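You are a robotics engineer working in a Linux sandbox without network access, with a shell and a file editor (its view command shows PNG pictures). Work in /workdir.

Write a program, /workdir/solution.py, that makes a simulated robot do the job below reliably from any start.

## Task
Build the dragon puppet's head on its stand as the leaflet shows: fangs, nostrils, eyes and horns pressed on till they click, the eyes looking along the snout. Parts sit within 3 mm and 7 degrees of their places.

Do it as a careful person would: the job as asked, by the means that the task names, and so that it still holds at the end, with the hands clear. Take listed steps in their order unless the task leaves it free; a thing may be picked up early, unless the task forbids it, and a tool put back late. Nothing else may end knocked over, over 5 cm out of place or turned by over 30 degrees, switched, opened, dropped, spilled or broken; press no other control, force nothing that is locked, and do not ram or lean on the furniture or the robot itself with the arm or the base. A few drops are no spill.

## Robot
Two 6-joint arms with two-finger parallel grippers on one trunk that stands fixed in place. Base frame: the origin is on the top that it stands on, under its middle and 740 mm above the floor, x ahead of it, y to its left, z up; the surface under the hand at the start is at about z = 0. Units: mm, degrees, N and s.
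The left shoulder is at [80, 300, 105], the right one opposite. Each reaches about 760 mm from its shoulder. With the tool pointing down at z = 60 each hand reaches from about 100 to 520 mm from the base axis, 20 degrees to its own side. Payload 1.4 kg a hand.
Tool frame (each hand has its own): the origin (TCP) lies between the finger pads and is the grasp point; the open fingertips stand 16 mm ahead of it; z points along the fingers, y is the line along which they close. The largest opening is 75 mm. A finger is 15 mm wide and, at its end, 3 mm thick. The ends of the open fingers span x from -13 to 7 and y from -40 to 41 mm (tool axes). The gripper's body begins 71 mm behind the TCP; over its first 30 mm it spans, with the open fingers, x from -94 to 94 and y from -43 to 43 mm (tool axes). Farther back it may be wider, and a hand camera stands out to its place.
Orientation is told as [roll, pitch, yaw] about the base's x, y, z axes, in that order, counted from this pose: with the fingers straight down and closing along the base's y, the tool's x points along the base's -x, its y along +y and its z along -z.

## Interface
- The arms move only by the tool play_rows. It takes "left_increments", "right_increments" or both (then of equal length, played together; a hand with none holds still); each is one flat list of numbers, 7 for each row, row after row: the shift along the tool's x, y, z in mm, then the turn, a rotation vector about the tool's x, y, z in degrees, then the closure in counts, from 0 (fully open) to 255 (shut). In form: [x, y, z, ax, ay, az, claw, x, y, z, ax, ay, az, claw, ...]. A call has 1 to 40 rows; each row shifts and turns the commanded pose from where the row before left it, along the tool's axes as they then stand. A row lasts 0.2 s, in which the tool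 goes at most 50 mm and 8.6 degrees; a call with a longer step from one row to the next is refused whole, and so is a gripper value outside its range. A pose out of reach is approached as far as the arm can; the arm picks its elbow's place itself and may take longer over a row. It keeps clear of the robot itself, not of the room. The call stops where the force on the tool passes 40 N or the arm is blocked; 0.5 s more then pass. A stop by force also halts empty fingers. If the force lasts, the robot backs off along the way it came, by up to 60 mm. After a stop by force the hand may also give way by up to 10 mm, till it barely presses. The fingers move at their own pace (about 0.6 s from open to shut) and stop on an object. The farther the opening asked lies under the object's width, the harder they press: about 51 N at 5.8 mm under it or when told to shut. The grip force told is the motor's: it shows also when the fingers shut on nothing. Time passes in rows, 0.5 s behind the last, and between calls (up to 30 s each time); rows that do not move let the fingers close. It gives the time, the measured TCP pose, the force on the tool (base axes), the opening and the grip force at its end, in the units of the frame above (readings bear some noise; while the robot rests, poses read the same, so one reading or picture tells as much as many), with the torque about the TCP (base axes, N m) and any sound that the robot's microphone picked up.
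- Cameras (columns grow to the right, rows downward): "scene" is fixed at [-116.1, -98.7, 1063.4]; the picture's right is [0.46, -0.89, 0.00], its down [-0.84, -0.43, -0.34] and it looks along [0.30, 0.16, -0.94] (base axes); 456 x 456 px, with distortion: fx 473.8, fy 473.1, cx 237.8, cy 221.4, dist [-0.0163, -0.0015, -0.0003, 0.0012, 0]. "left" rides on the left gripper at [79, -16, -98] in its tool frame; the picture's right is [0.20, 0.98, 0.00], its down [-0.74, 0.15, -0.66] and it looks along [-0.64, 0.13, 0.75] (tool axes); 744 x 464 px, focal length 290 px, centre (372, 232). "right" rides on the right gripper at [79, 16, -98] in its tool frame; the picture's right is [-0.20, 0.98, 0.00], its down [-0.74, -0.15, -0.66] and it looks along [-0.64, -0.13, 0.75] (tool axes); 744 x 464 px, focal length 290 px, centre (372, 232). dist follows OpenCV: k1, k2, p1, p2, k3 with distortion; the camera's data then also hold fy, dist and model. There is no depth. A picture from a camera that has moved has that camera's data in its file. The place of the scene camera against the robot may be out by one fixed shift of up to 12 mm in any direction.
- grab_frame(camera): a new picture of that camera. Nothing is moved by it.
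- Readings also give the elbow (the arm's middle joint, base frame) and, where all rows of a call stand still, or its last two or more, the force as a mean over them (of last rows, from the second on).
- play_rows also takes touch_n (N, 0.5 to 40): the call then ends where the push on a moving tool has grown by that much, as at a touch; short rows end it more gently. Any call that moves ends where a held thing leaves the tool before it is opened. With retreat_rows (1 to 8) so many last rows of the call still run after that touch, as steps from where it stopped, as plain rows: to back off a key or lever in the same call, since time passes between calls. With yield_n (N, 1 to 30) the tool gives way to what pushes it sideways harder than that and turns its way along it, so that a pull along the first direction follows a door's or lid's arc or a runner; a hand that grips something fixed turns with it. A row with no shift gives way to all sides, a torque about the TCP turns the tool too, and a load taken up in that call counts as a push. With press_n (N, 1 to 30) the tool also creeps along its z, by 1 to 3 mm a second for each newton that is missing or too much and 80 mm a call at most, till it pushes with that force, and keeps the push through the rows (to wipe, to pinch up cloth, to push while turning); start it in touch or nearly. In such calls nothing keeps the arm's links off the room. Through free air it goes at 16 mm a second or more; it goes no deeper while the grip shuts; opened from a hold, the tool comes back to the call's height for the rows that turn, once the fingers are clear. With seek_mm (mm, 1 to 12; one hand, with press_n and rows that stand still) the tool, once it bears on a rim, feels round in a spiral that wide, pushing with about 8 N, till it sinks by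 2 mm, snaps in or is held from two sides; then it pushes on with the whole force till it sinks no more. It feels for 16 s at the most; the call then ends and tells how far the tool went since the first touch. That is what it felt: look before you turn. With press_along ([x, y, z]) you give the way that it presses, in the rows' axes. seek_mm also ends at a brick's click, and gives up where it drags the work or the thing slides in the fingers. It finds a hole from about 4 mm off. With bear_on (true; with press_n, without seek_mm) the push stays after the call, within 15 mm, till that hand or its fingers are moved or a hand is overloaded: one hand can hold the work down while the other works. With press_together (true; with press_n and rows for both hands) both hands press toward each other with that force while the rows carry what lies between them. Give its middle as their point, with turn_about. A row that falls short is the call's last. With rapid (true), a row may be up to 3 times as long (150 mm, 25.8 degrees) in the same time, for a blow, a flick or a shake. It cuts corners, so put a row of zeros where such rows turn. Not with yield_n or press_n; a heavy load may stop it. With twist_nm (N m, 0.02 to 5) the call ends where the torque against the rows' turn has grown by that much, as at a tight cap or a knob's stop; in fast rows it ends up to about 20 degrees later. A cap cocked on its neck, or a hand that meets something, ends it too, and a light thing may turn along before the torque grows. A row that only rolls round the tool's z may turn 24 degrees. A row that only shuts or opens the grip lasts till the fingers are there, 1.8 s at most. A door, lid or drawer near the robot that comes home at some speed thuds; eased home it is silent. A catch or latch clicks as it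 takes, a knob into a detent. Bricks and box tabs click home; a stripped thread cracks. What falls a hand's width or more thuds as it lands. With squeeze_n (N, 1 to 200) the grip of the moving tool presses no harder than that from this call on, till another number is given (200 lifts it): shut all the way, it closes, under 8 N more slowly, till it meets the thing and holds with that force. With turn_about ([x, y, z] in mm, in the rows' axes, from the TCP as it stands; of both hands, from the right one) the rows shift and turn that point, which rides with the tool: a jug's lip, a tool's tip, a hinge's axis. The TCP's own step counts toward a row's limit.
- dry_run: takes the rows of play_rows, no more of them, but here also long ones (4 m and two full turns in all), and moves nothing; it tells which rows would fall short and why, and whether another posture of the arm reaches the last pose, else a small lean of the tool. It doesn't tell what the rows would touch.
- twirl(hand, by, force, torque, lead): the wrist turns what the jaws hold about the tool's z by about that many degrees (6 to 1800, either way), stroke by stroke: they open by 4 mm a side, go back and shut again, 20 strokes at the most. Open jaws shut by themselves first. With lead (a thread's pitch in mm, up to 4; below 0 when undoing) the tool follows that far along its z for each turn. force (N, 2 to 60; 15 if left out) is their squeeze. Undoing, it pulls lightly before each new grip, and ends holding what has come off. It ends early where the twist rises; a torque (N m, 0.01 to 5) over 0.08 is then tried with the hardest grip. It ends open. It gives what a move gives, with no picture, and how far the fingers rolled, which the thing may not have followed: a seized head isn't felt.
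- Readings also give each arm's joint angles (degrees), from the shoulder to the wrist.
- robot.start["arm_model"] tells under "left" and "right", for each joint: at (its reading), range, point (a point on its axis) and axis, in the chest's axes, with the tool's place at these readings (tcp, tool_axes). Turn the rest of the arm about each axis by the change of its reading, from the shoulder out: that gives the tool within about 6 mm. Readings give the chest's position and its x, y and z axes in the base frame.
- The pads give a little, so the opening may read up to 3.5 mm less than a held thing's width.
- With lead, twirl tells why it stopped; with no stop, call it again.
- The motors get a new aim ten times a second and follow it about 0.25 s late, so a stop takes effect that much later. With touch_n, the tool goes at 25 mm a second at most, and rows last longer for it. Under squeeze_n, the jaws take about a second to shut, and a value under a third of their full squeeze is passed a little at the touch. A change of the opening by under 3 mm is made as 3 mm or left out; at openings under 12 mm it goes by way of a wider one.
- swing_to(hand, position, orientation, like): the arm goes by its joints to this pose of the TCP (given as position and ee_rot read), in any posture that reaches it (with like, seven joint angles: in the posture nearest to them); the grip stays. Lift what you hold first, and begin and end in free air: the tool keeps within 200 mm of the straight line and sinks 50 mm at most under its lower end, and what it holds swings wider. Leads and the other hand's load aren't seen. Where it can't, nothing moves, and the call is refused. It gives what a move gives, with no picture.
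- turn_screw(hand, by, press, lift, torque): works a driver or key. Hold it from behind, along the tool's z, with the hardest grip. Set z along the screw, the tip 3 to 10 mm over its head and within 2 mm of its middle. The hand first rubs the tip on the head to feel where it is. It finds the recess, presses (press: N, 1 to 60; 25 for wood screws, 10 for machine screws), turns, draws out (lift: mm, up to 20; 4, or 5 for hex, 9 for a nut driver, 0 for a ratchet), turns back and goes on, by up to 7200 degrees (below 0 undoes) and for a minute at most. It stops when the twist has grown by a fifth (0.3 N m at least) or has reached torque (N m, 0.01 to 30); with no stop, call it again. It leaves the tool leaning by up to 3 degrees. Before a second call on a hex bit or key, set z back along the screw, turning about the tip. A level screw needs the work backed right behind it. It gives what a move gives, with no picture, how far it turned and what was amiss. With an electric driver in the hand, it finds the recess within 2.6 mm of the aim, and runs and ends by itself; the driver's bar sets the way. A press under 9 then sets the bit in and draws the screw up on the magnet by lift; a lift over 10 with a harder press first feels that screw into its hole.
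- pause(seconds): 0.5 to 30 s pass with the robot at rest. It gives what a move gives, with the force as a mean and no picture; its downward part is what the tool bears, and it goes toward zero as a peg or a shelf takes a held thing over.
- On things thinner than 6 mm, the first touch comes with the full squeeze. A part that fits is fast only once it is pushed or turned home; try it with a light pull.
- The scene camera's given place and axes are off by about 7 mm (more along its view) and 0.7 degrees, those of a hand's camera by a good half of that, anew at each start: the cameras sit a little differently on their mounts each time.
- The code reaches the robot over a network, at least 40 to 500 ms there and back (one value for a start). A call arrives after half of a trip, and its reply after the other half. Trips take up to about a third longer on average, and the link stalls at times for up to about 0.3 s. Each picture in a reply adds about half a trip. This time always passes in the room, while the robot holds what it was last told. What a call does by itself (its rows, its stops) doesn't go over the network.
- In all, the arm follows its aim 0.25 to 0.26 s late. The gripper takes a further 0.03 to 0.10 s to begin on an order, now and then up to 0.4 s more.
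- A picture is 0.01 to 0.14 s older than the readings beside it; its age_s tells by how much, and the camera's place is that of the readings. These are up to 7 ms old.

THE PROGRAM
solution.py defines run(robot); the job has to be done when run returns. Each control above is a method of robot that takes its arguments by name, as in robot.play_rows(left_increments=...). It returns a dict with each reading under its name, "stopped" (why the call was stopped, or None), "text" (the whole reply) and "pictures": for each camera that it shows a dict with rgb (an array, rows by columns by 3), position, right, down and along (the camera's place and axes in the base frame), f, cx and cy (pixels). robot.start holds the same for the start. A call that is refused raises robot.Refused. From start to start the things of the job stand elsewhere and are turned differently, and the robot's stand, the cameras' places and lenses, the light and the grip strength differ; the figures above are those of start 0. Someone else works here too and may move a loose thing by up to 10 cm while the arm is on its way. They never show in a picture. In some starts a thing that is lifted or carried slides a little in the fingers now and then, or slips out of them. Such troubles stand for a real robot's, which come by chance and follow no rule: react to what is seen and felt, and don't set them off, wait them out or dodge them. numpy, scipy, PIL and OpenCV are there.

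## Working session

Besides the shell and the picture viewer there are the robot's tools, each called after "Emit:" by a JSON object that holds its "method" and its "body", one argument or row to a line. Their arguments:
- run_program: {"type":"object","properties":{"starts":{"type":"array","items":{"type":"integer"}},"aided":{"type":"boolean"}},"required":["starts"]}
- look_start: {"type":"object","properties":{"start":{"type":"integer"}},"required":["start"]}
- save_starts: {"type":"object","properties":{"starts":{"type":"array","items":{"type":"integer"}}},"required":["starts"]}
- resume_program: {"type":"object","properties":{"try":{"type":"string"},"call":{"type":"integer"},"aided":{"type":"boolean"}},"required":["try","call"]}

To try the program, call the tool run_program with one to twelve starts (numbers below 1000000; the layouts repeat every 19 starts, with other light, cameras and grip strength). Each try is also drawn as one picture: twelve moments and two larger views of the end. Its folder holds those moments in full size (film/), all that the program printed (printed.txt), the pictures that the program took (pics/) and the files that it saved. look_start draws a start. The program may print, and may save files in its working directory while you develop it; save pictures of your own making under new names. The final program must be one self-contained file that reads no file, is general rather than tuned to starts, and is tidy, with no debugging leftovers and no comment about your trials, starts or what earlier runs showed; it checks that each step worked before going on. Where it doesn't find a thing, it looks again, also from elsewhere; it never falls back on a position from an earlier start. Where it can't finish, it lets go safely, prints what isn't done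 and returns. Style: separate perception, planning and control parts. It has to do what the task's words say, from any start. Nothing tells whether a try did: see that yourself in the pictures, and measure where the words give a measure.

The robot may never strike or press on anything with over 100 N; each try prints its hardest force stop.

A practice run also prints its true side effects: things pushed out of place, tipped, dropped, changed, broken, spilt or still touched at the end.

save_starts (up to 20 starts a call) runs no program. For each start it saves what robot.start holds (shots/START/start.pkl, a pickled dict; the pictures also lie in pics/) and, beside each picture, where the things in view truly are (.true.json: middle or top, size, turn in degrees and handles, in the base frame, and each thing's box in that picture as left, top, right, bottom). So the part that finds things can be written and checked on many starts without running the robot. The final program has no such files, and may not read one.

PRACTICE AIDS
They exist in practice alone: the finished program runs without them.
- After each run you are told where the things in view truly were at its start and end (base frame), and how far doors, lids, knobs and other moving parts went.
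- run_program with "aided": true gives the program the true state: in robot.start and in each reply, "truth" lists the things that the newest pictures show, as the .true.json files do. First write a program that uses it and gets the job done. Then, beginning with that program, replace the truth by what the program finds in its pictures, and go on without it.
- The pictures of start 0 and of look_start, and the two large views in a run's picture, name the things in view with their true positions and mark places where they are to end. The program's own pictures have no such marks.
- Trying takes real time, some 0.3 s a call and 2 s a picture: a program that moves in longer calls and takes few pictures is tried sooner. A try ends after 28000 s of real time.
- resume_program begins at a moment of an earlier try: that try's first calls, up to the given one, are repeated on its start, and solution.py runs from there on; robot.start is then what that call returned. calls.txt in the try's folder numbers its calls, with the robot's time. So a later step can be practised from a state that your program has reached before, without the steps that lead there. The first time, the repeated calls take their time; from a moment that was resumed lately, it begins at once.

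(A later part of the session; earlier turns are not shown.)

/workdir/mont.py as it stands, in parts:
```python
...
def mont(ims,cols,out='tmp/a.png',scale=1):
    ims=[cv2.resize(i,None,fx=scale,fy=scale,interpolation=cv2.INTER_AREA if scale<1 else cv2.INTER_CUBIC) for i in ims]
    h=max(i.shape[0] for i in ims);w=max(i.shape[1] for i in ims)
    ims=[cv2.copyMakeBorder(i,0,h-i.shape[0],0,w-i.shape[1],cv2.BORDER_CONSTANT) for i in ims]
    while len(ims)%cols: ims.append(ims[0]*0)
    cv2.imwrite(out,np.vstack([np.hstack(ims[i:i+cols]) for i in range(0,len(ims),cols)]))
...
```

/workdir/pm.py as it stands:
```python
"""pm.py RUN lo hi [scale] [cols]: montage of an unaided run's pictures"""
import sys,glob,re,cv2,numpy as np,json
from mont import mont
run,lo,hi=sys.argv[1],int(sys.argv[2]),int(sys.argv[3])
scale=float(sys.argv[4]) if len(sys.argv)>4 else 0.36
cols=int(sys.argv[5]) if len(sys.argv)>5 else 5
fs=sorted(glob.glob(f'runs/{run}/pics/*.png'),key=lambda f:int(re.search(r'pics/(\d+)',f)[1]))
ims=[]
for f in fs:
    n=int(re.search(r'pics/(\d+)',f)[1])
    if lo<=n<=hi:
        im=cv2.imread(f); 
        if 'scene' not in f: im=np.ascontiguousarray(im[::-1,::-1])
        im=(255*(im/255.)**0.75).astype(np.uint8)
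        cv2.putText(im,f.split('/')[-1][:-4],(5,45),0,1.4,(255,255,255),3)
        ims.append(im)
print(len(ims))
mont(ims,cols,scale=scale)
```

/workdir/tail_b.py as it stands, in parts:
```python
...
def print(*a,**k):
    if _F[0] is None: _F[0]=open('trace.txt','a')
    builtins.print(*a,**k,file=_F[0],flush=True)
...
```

View /workdir/tmp/a.png

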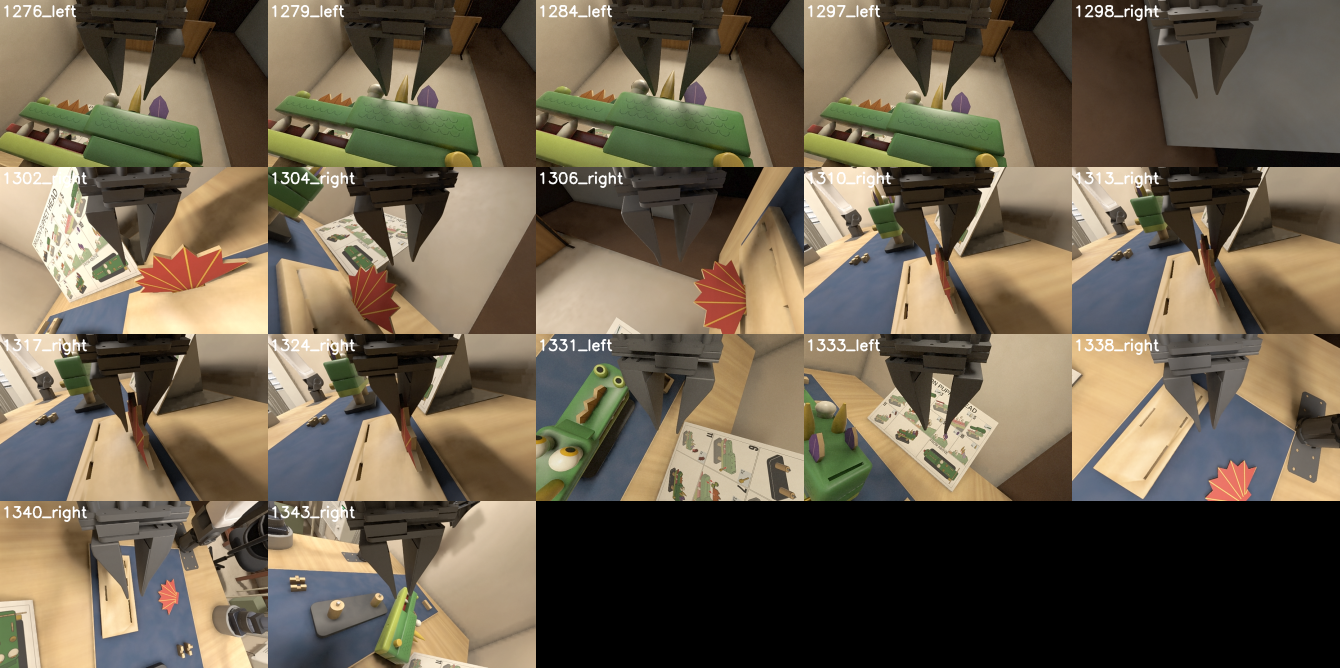

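```bash
cd /workdir; for n in 1310 1313 1317 1324; do cat runs/035_start1008/pics/${n}_right.json; echo; done; sed -n 1262,1290p runs/035_start1008/calls.txt | tr '\n' ';'; python3 pm.py 035_start1008 1313 1333 0.9 2
```

```text
{"position": [461.1, -408.1, 137.3], "right": [-0.9739, 0.1444, 0.1748], "down": [0.2197, 0.411, 0.8848], "along": [0.0558, 0.9001, -0.432], "f": 289.6, "cx": 372.0, "cy": 232.0, "age_s": 0.021}
{"position": [463.1, -402.7, 118.7], "right": [-0.9748, 0.1445, 0.1701], "down": [0.2153, 0.4083, 0.887], "along": [0.0588, 0.9014, -0.4292], "f": 289.6, "cx": 372.0, "cy": 232.0, "age_s": 0.025}
{"position": [463.1, -397.2, 105.5], "right": [-0.9743, 0.143, 0.1741], "down": [0.2182, 0.4059, 0.8874], "along": [0.0563, 0.9026, -0.4267], "f": 289.6, "cx": 372.0, "cy": 232.0, "age_s": 0.038}
{"position": [465.3, -397.4, 108.8], "right": [-0.9701, 0.1353, 0.2015], "down": [0.24, 0.4085, 0.8807], "along": [0.0368, 0.9027, -0.4287], "f": 289.6, "cx": 372.0, "cy": 232.0, "age_s": 0.026}
1262 2921.9 s play_rows;1263 2922.1 s grab_frame;1264 2926.6 s play_rows;1265 2926.8 s grab_frame;1266 2935.7 s play_rows;1267 2938.7 s play_rows;1268 2945.8 s play_rows;1269 2951.2 s play_rows;1270 2951.4 s grab_frame;1271 2955.4 s play_rows;1272 2955.6 s grab_frame;1273 2964.5 s play_rows;1274 2967.2 s play_rows;1275 2967.4 s grab_frame;1276 2974.7 s play_rows;1277 2982.5 s play_rows;1278 2982.7 s grab_frame;1279 2985.9 s play_rows;1280 2986.1 s grab_frame;1281 2989.3 s play_rows;1282 2989.5 s grab_frame;1283 2993.2 s play_rows;1284 2993.4 s grab_frame;1285 3000.9 s play_rows;1286 3001.1 s grab_frame;1287 3004.5 s play_rows;1288 3004.8 s grab_frame;1289 3010.4 s play_rows;1290 3010.6 s grab_frame;5
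```

View /workdir/tmp/a.png

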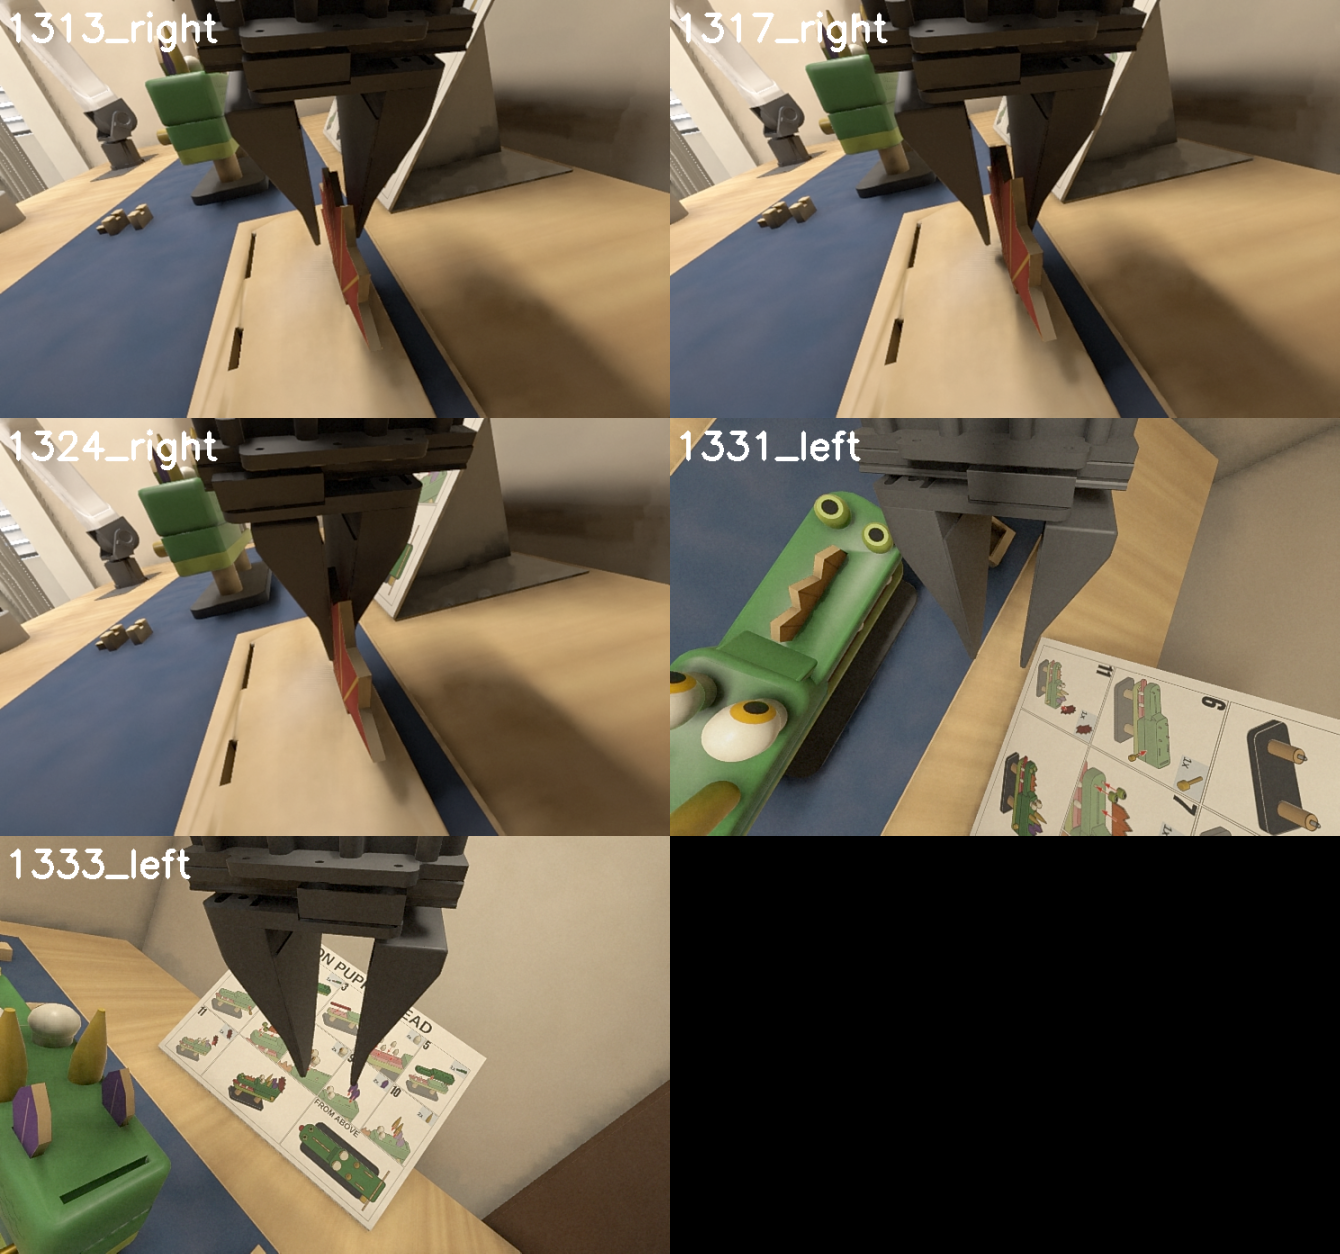

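```bash
cd /workdir; ls runs/035_start1012/pics | sort -n | tail -3; python3 pm.py 035_start1012 1790 2100 0.36 5
```

```text
1979_right.png
1983_right.json
1983_right.png
73
```

View /workdir/tmp/a.png

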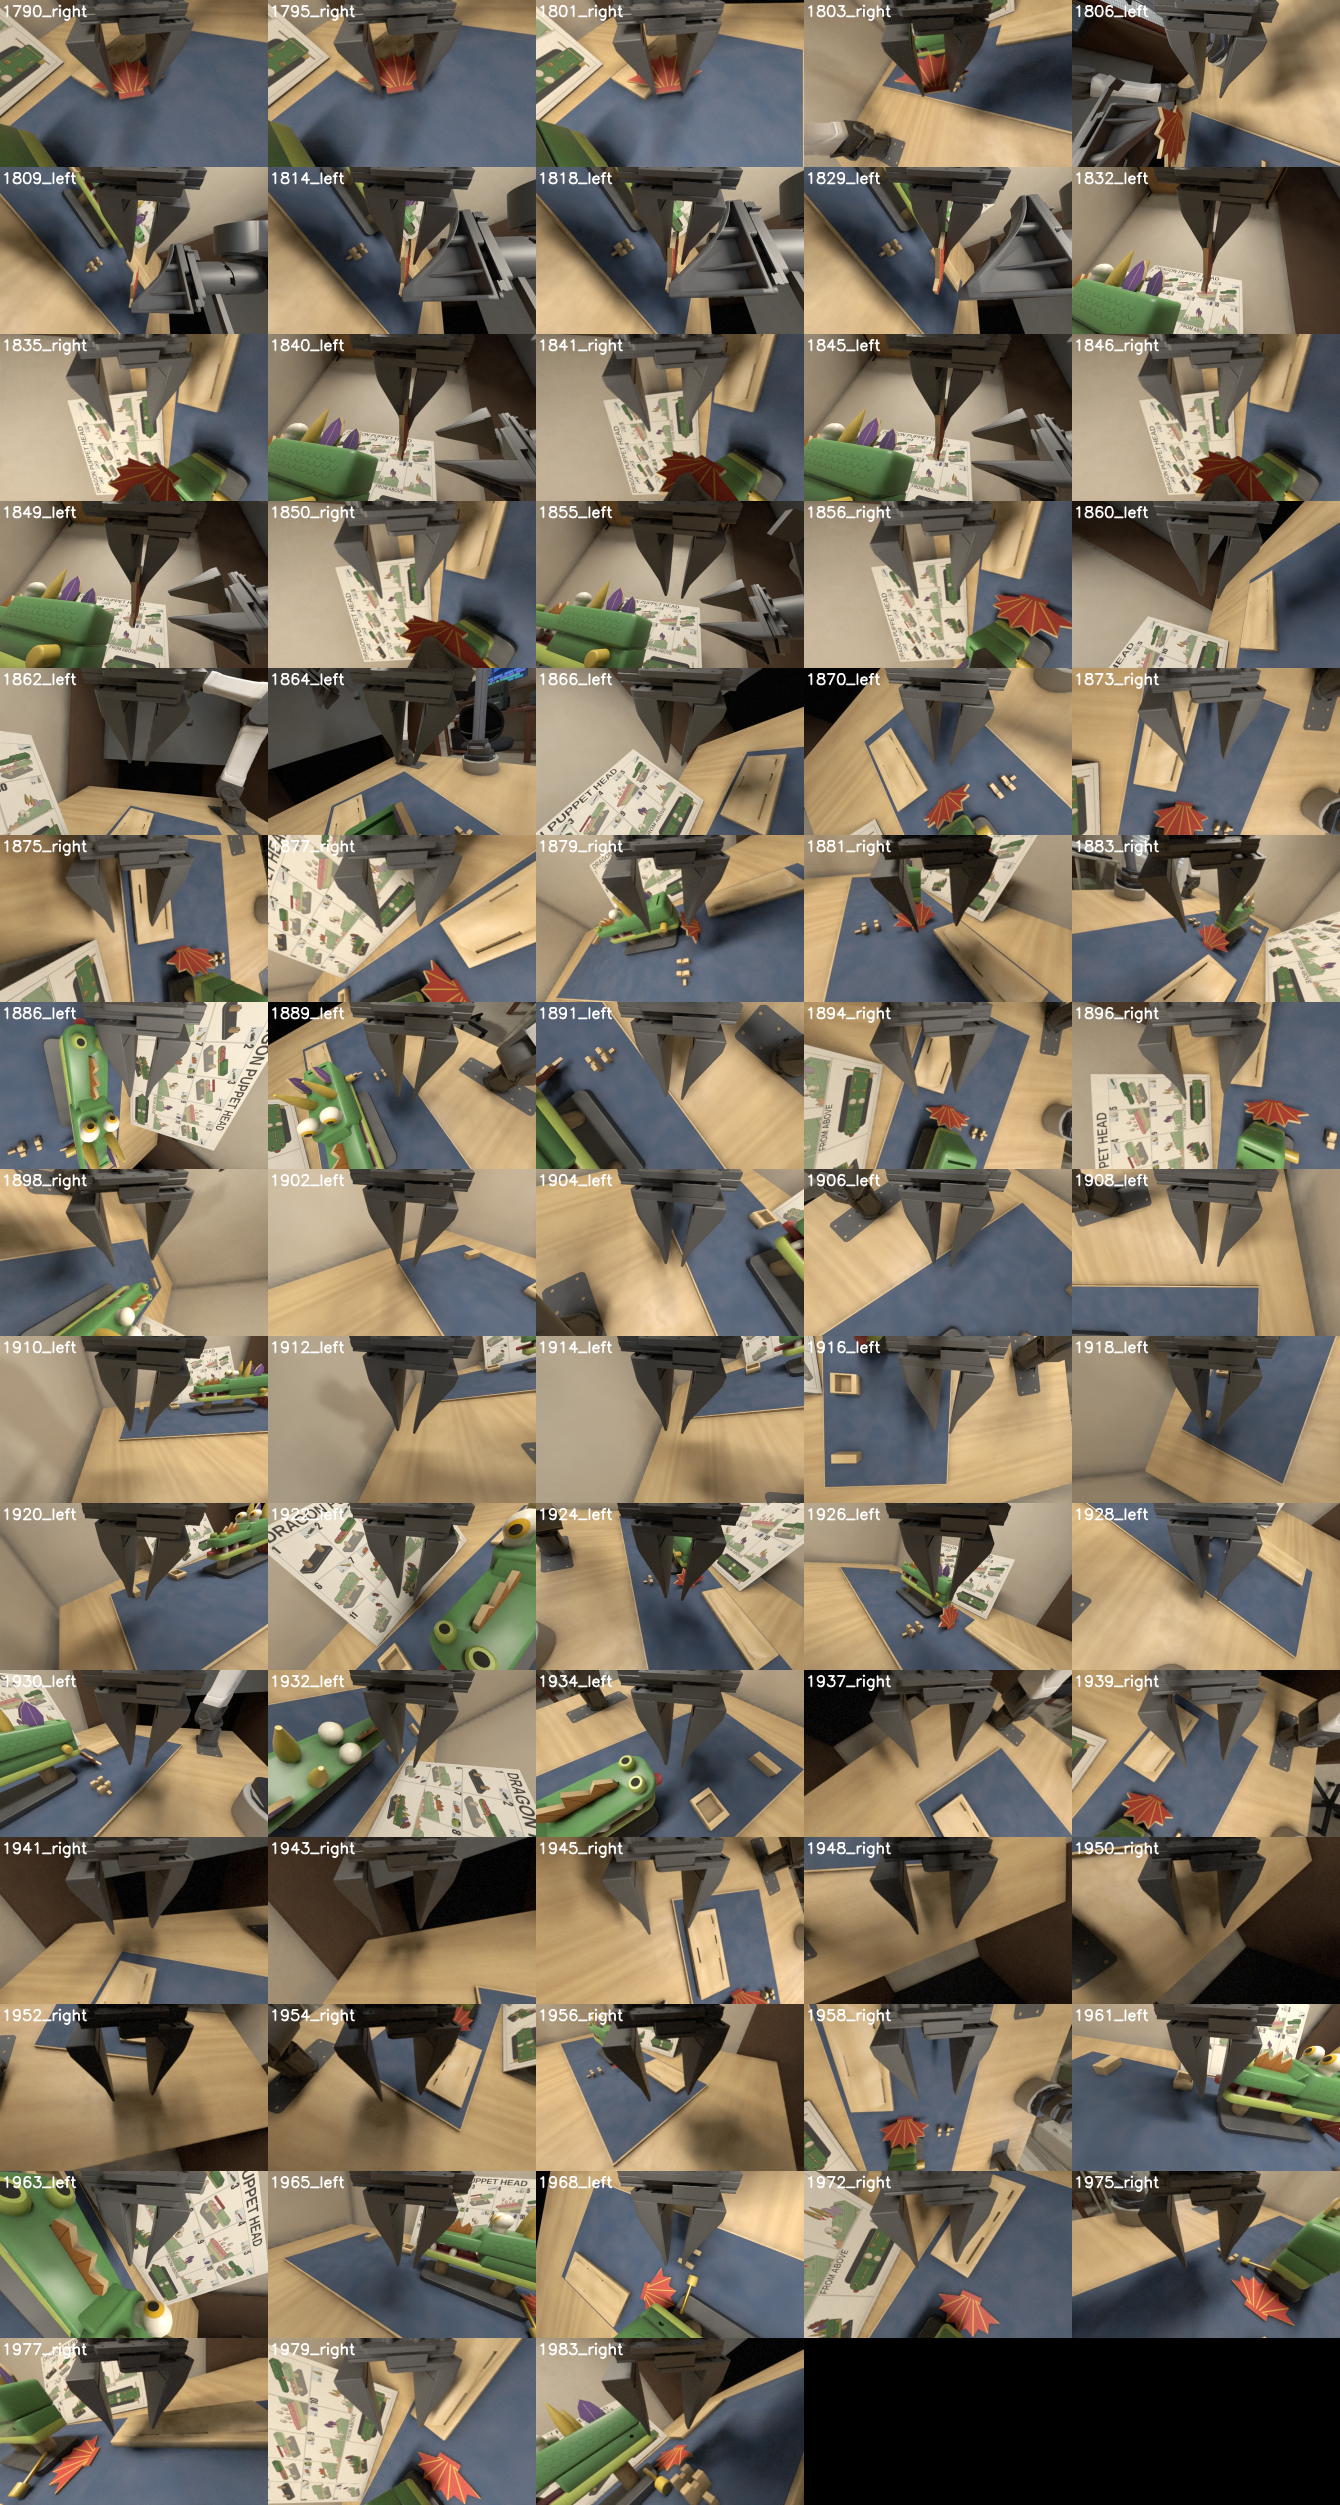

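```bash
cd /workdir; python3 pm.py 035_start1012 1670 1789 0.36 5
```

```text
48
```

View /workdir/tmp/a.png

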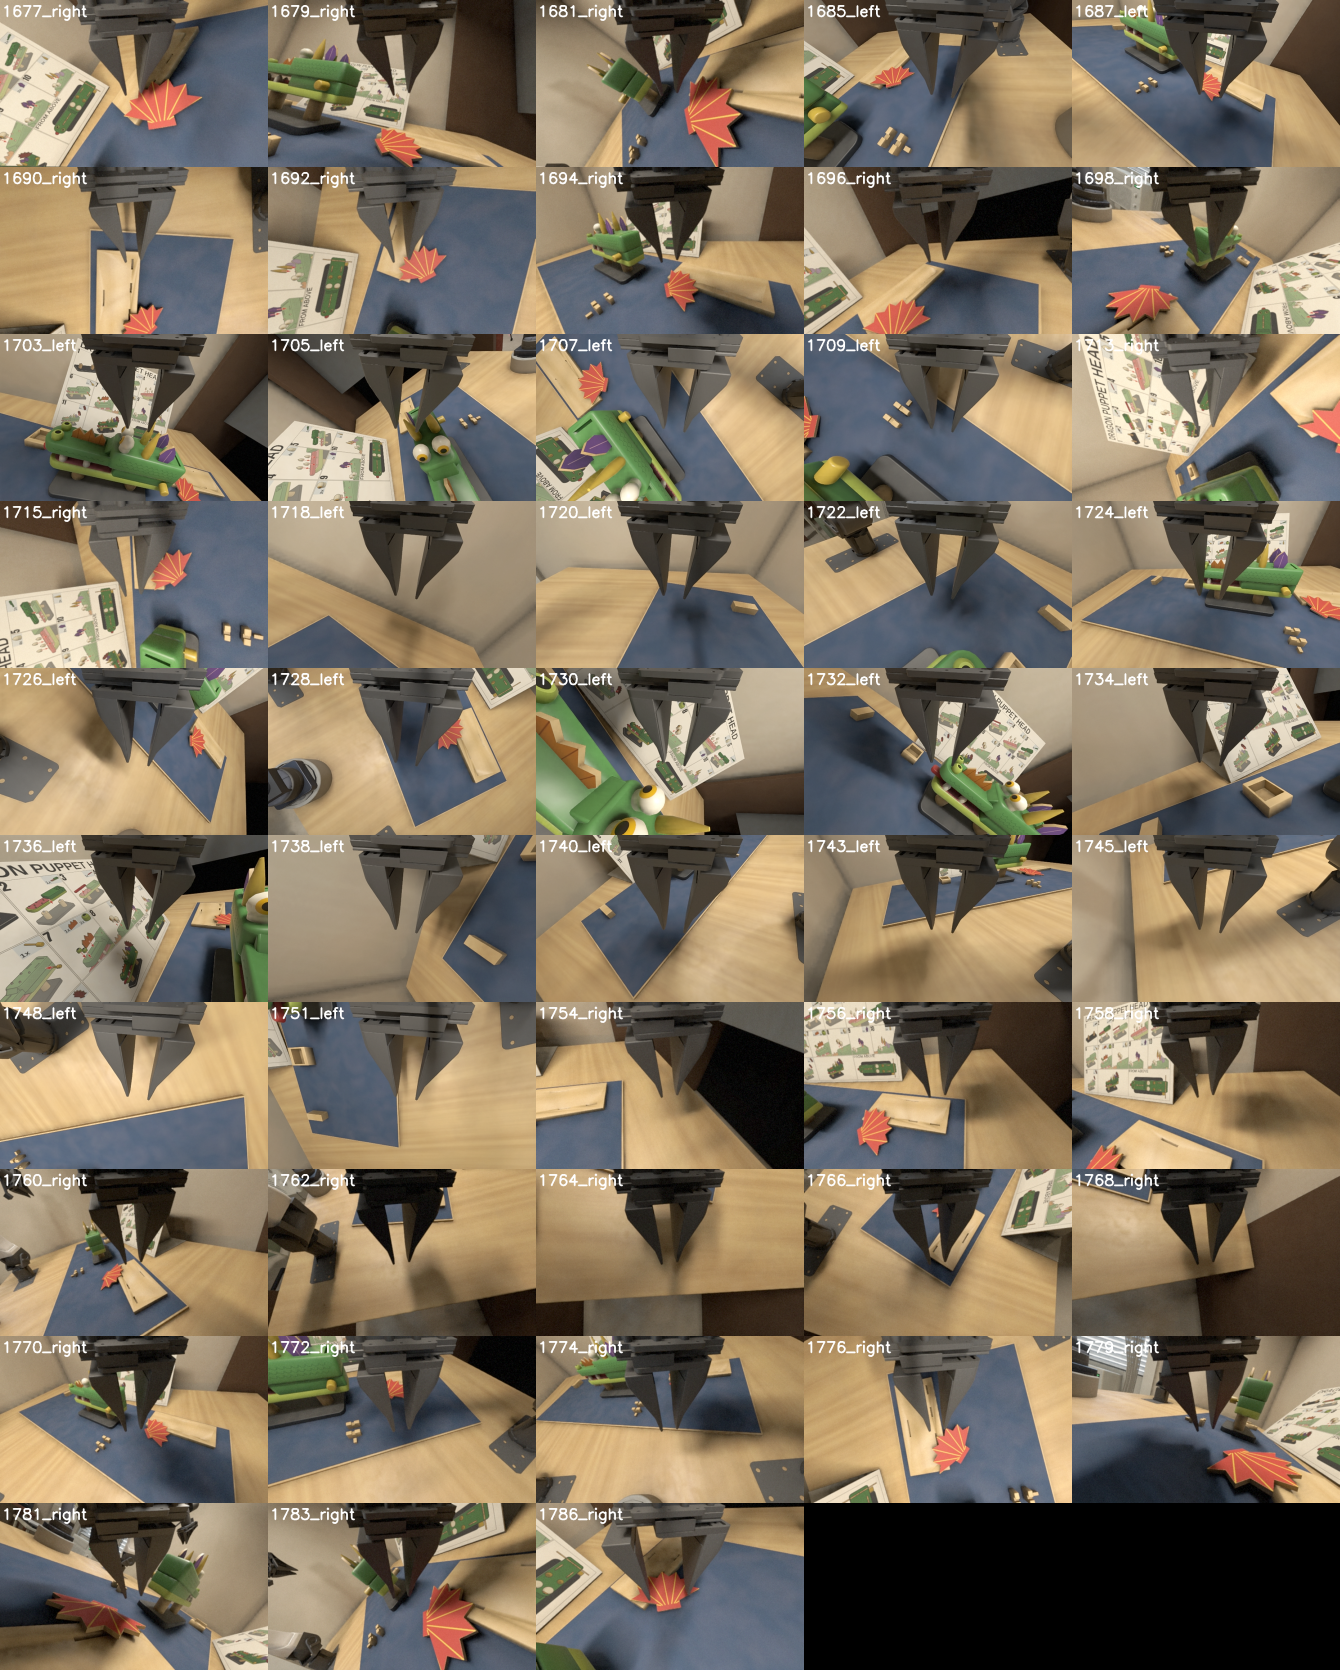

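```bash
cd /workdir; python3 pm.py 035_start1012 1560 1676 0.36 5
```

```text
40
```

View /workdir/tmp/a.png

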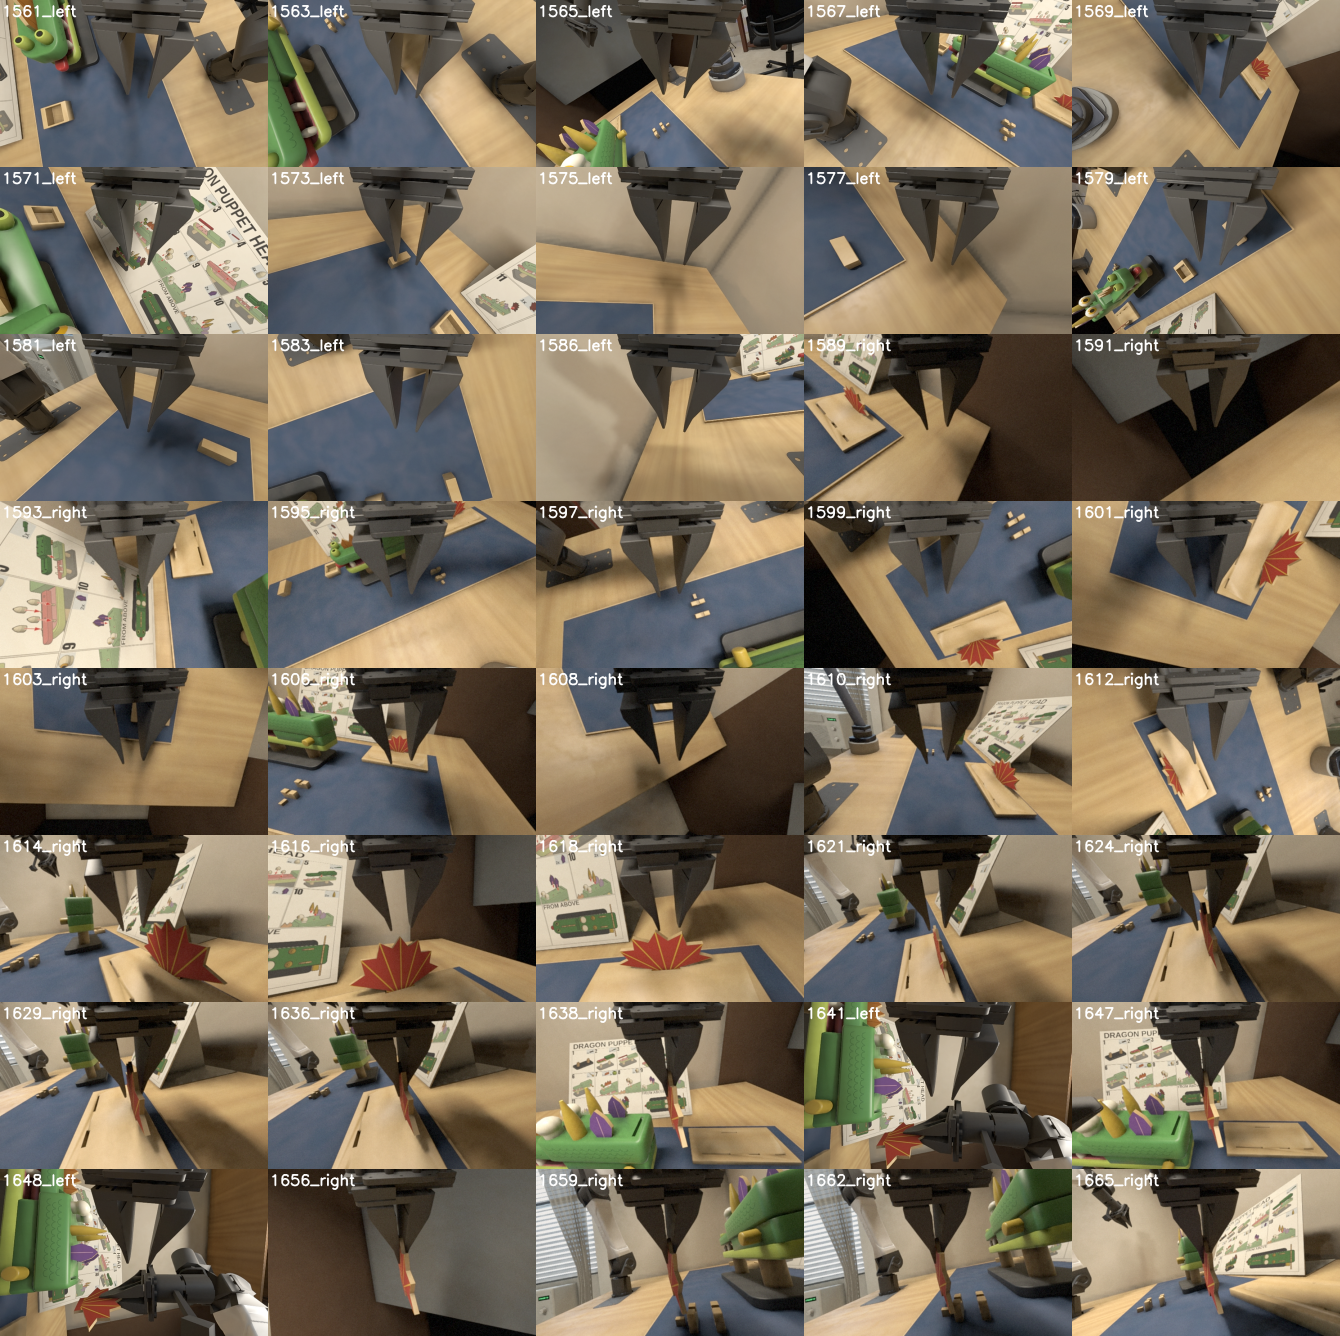

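```bash
cd /workdir; python3 pm.py 035_start1012 1420 1545 0.36 5
```

```text
35
```

View /workdir/tmp/a.png

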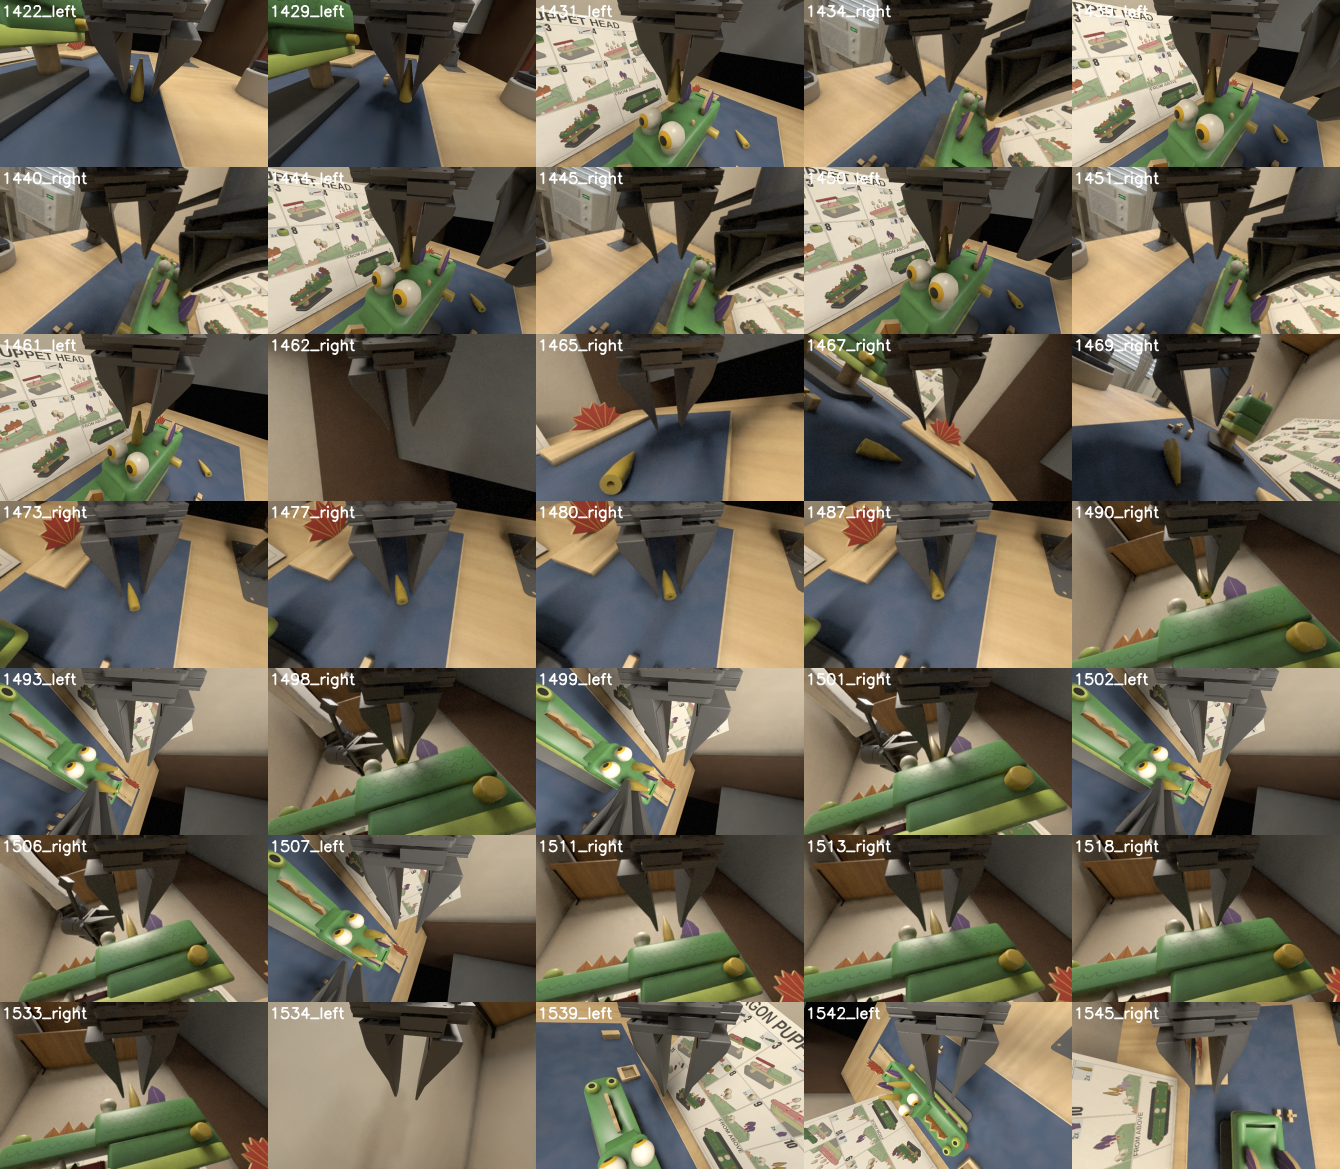

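```bash
cd /workdir; ls runs/035_start1012/film; python3 - <<'E'
import cv2,glob
from mont import mont
fs=sorted(glob.glob('runs/035_start1012/film/*.png'))
ims=[]
for f in [fs[0]]+fs[-5:]:
    im=cv2.imread(f); cv2.putText(im,f.split('/')[-1],(5,25),0,.8,(255,255,255),2); ims.append(im)
print(ims[0].shape)
mont(ims,3,scale=0.95)
E
grep -n grab runs/035_start1012/calls.txt | awk 'NR>0{printf "%s:%s ", $1,$2}' | tr ' ' '\n' | tail -190 | head -50 | tr '\n' ' '; ls runs/035_start1012/pics/*.png | wc -l; grep -c grab runs/035_start1012/calls.txt
```

```text
00_0s.png
01_94s.png
02_210s.png
03_436s.png
04_671s.png
05_1165s.png
06_1449s.png
07_1993s.png
08_2461s.png
09_3354s.png
10_3917s.png
11_4346s.png
(400, 640, 3)
1397:1397:3035.3 1399:1399:3041.5 1401:1401:3049.1 1405:1405:3062.3 1409:1409:3068.5 1412:1412:3072.4 1419:1419:3082.8 1422:1422:3096.0 1425:1425:3102.2 1430:1430:3111.0 1431:1431:3111.2 1433:1433:3114.0 1434:1434:3114.1 1438:1438:3120.1 1439:1439:3120.3 1443:1443:3131.7 1445:1445:3134.7 1450:1450:3141.5 1465:1465:3167.1 1466:1466:3167.3 1470:1470:3182.4 1473:1473:3192.0 1476:1476:3204.0 1479:1479:3215.2 1481:1481:3218.6 1483:1483:3222.0 1486:1486:3233.6 1488:1488:3238.1 1490:1490:3241.1 1492:1492:3244.1 1494:1494:3247.2 1496:1496:3251.4 1498:1498:3258.8 1500:1500:3264.3 1502:1502:3269.9 1504:1504:3273.4 1506:1506:3276.6 1508:1508:3280.4 1510:1510:3284.7 1512:1512:3289.3 1514:1514:3293.6 1517:1517:3305.0 1520:1520:3313.2 1522:1522:3319.4 1524:1524:3323.5 1526:1526:3330.3 1528:1528:3337.5 1530:1530:3340.5 1532:1532:3344.6 1534:1534:3348.6 626
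623
```

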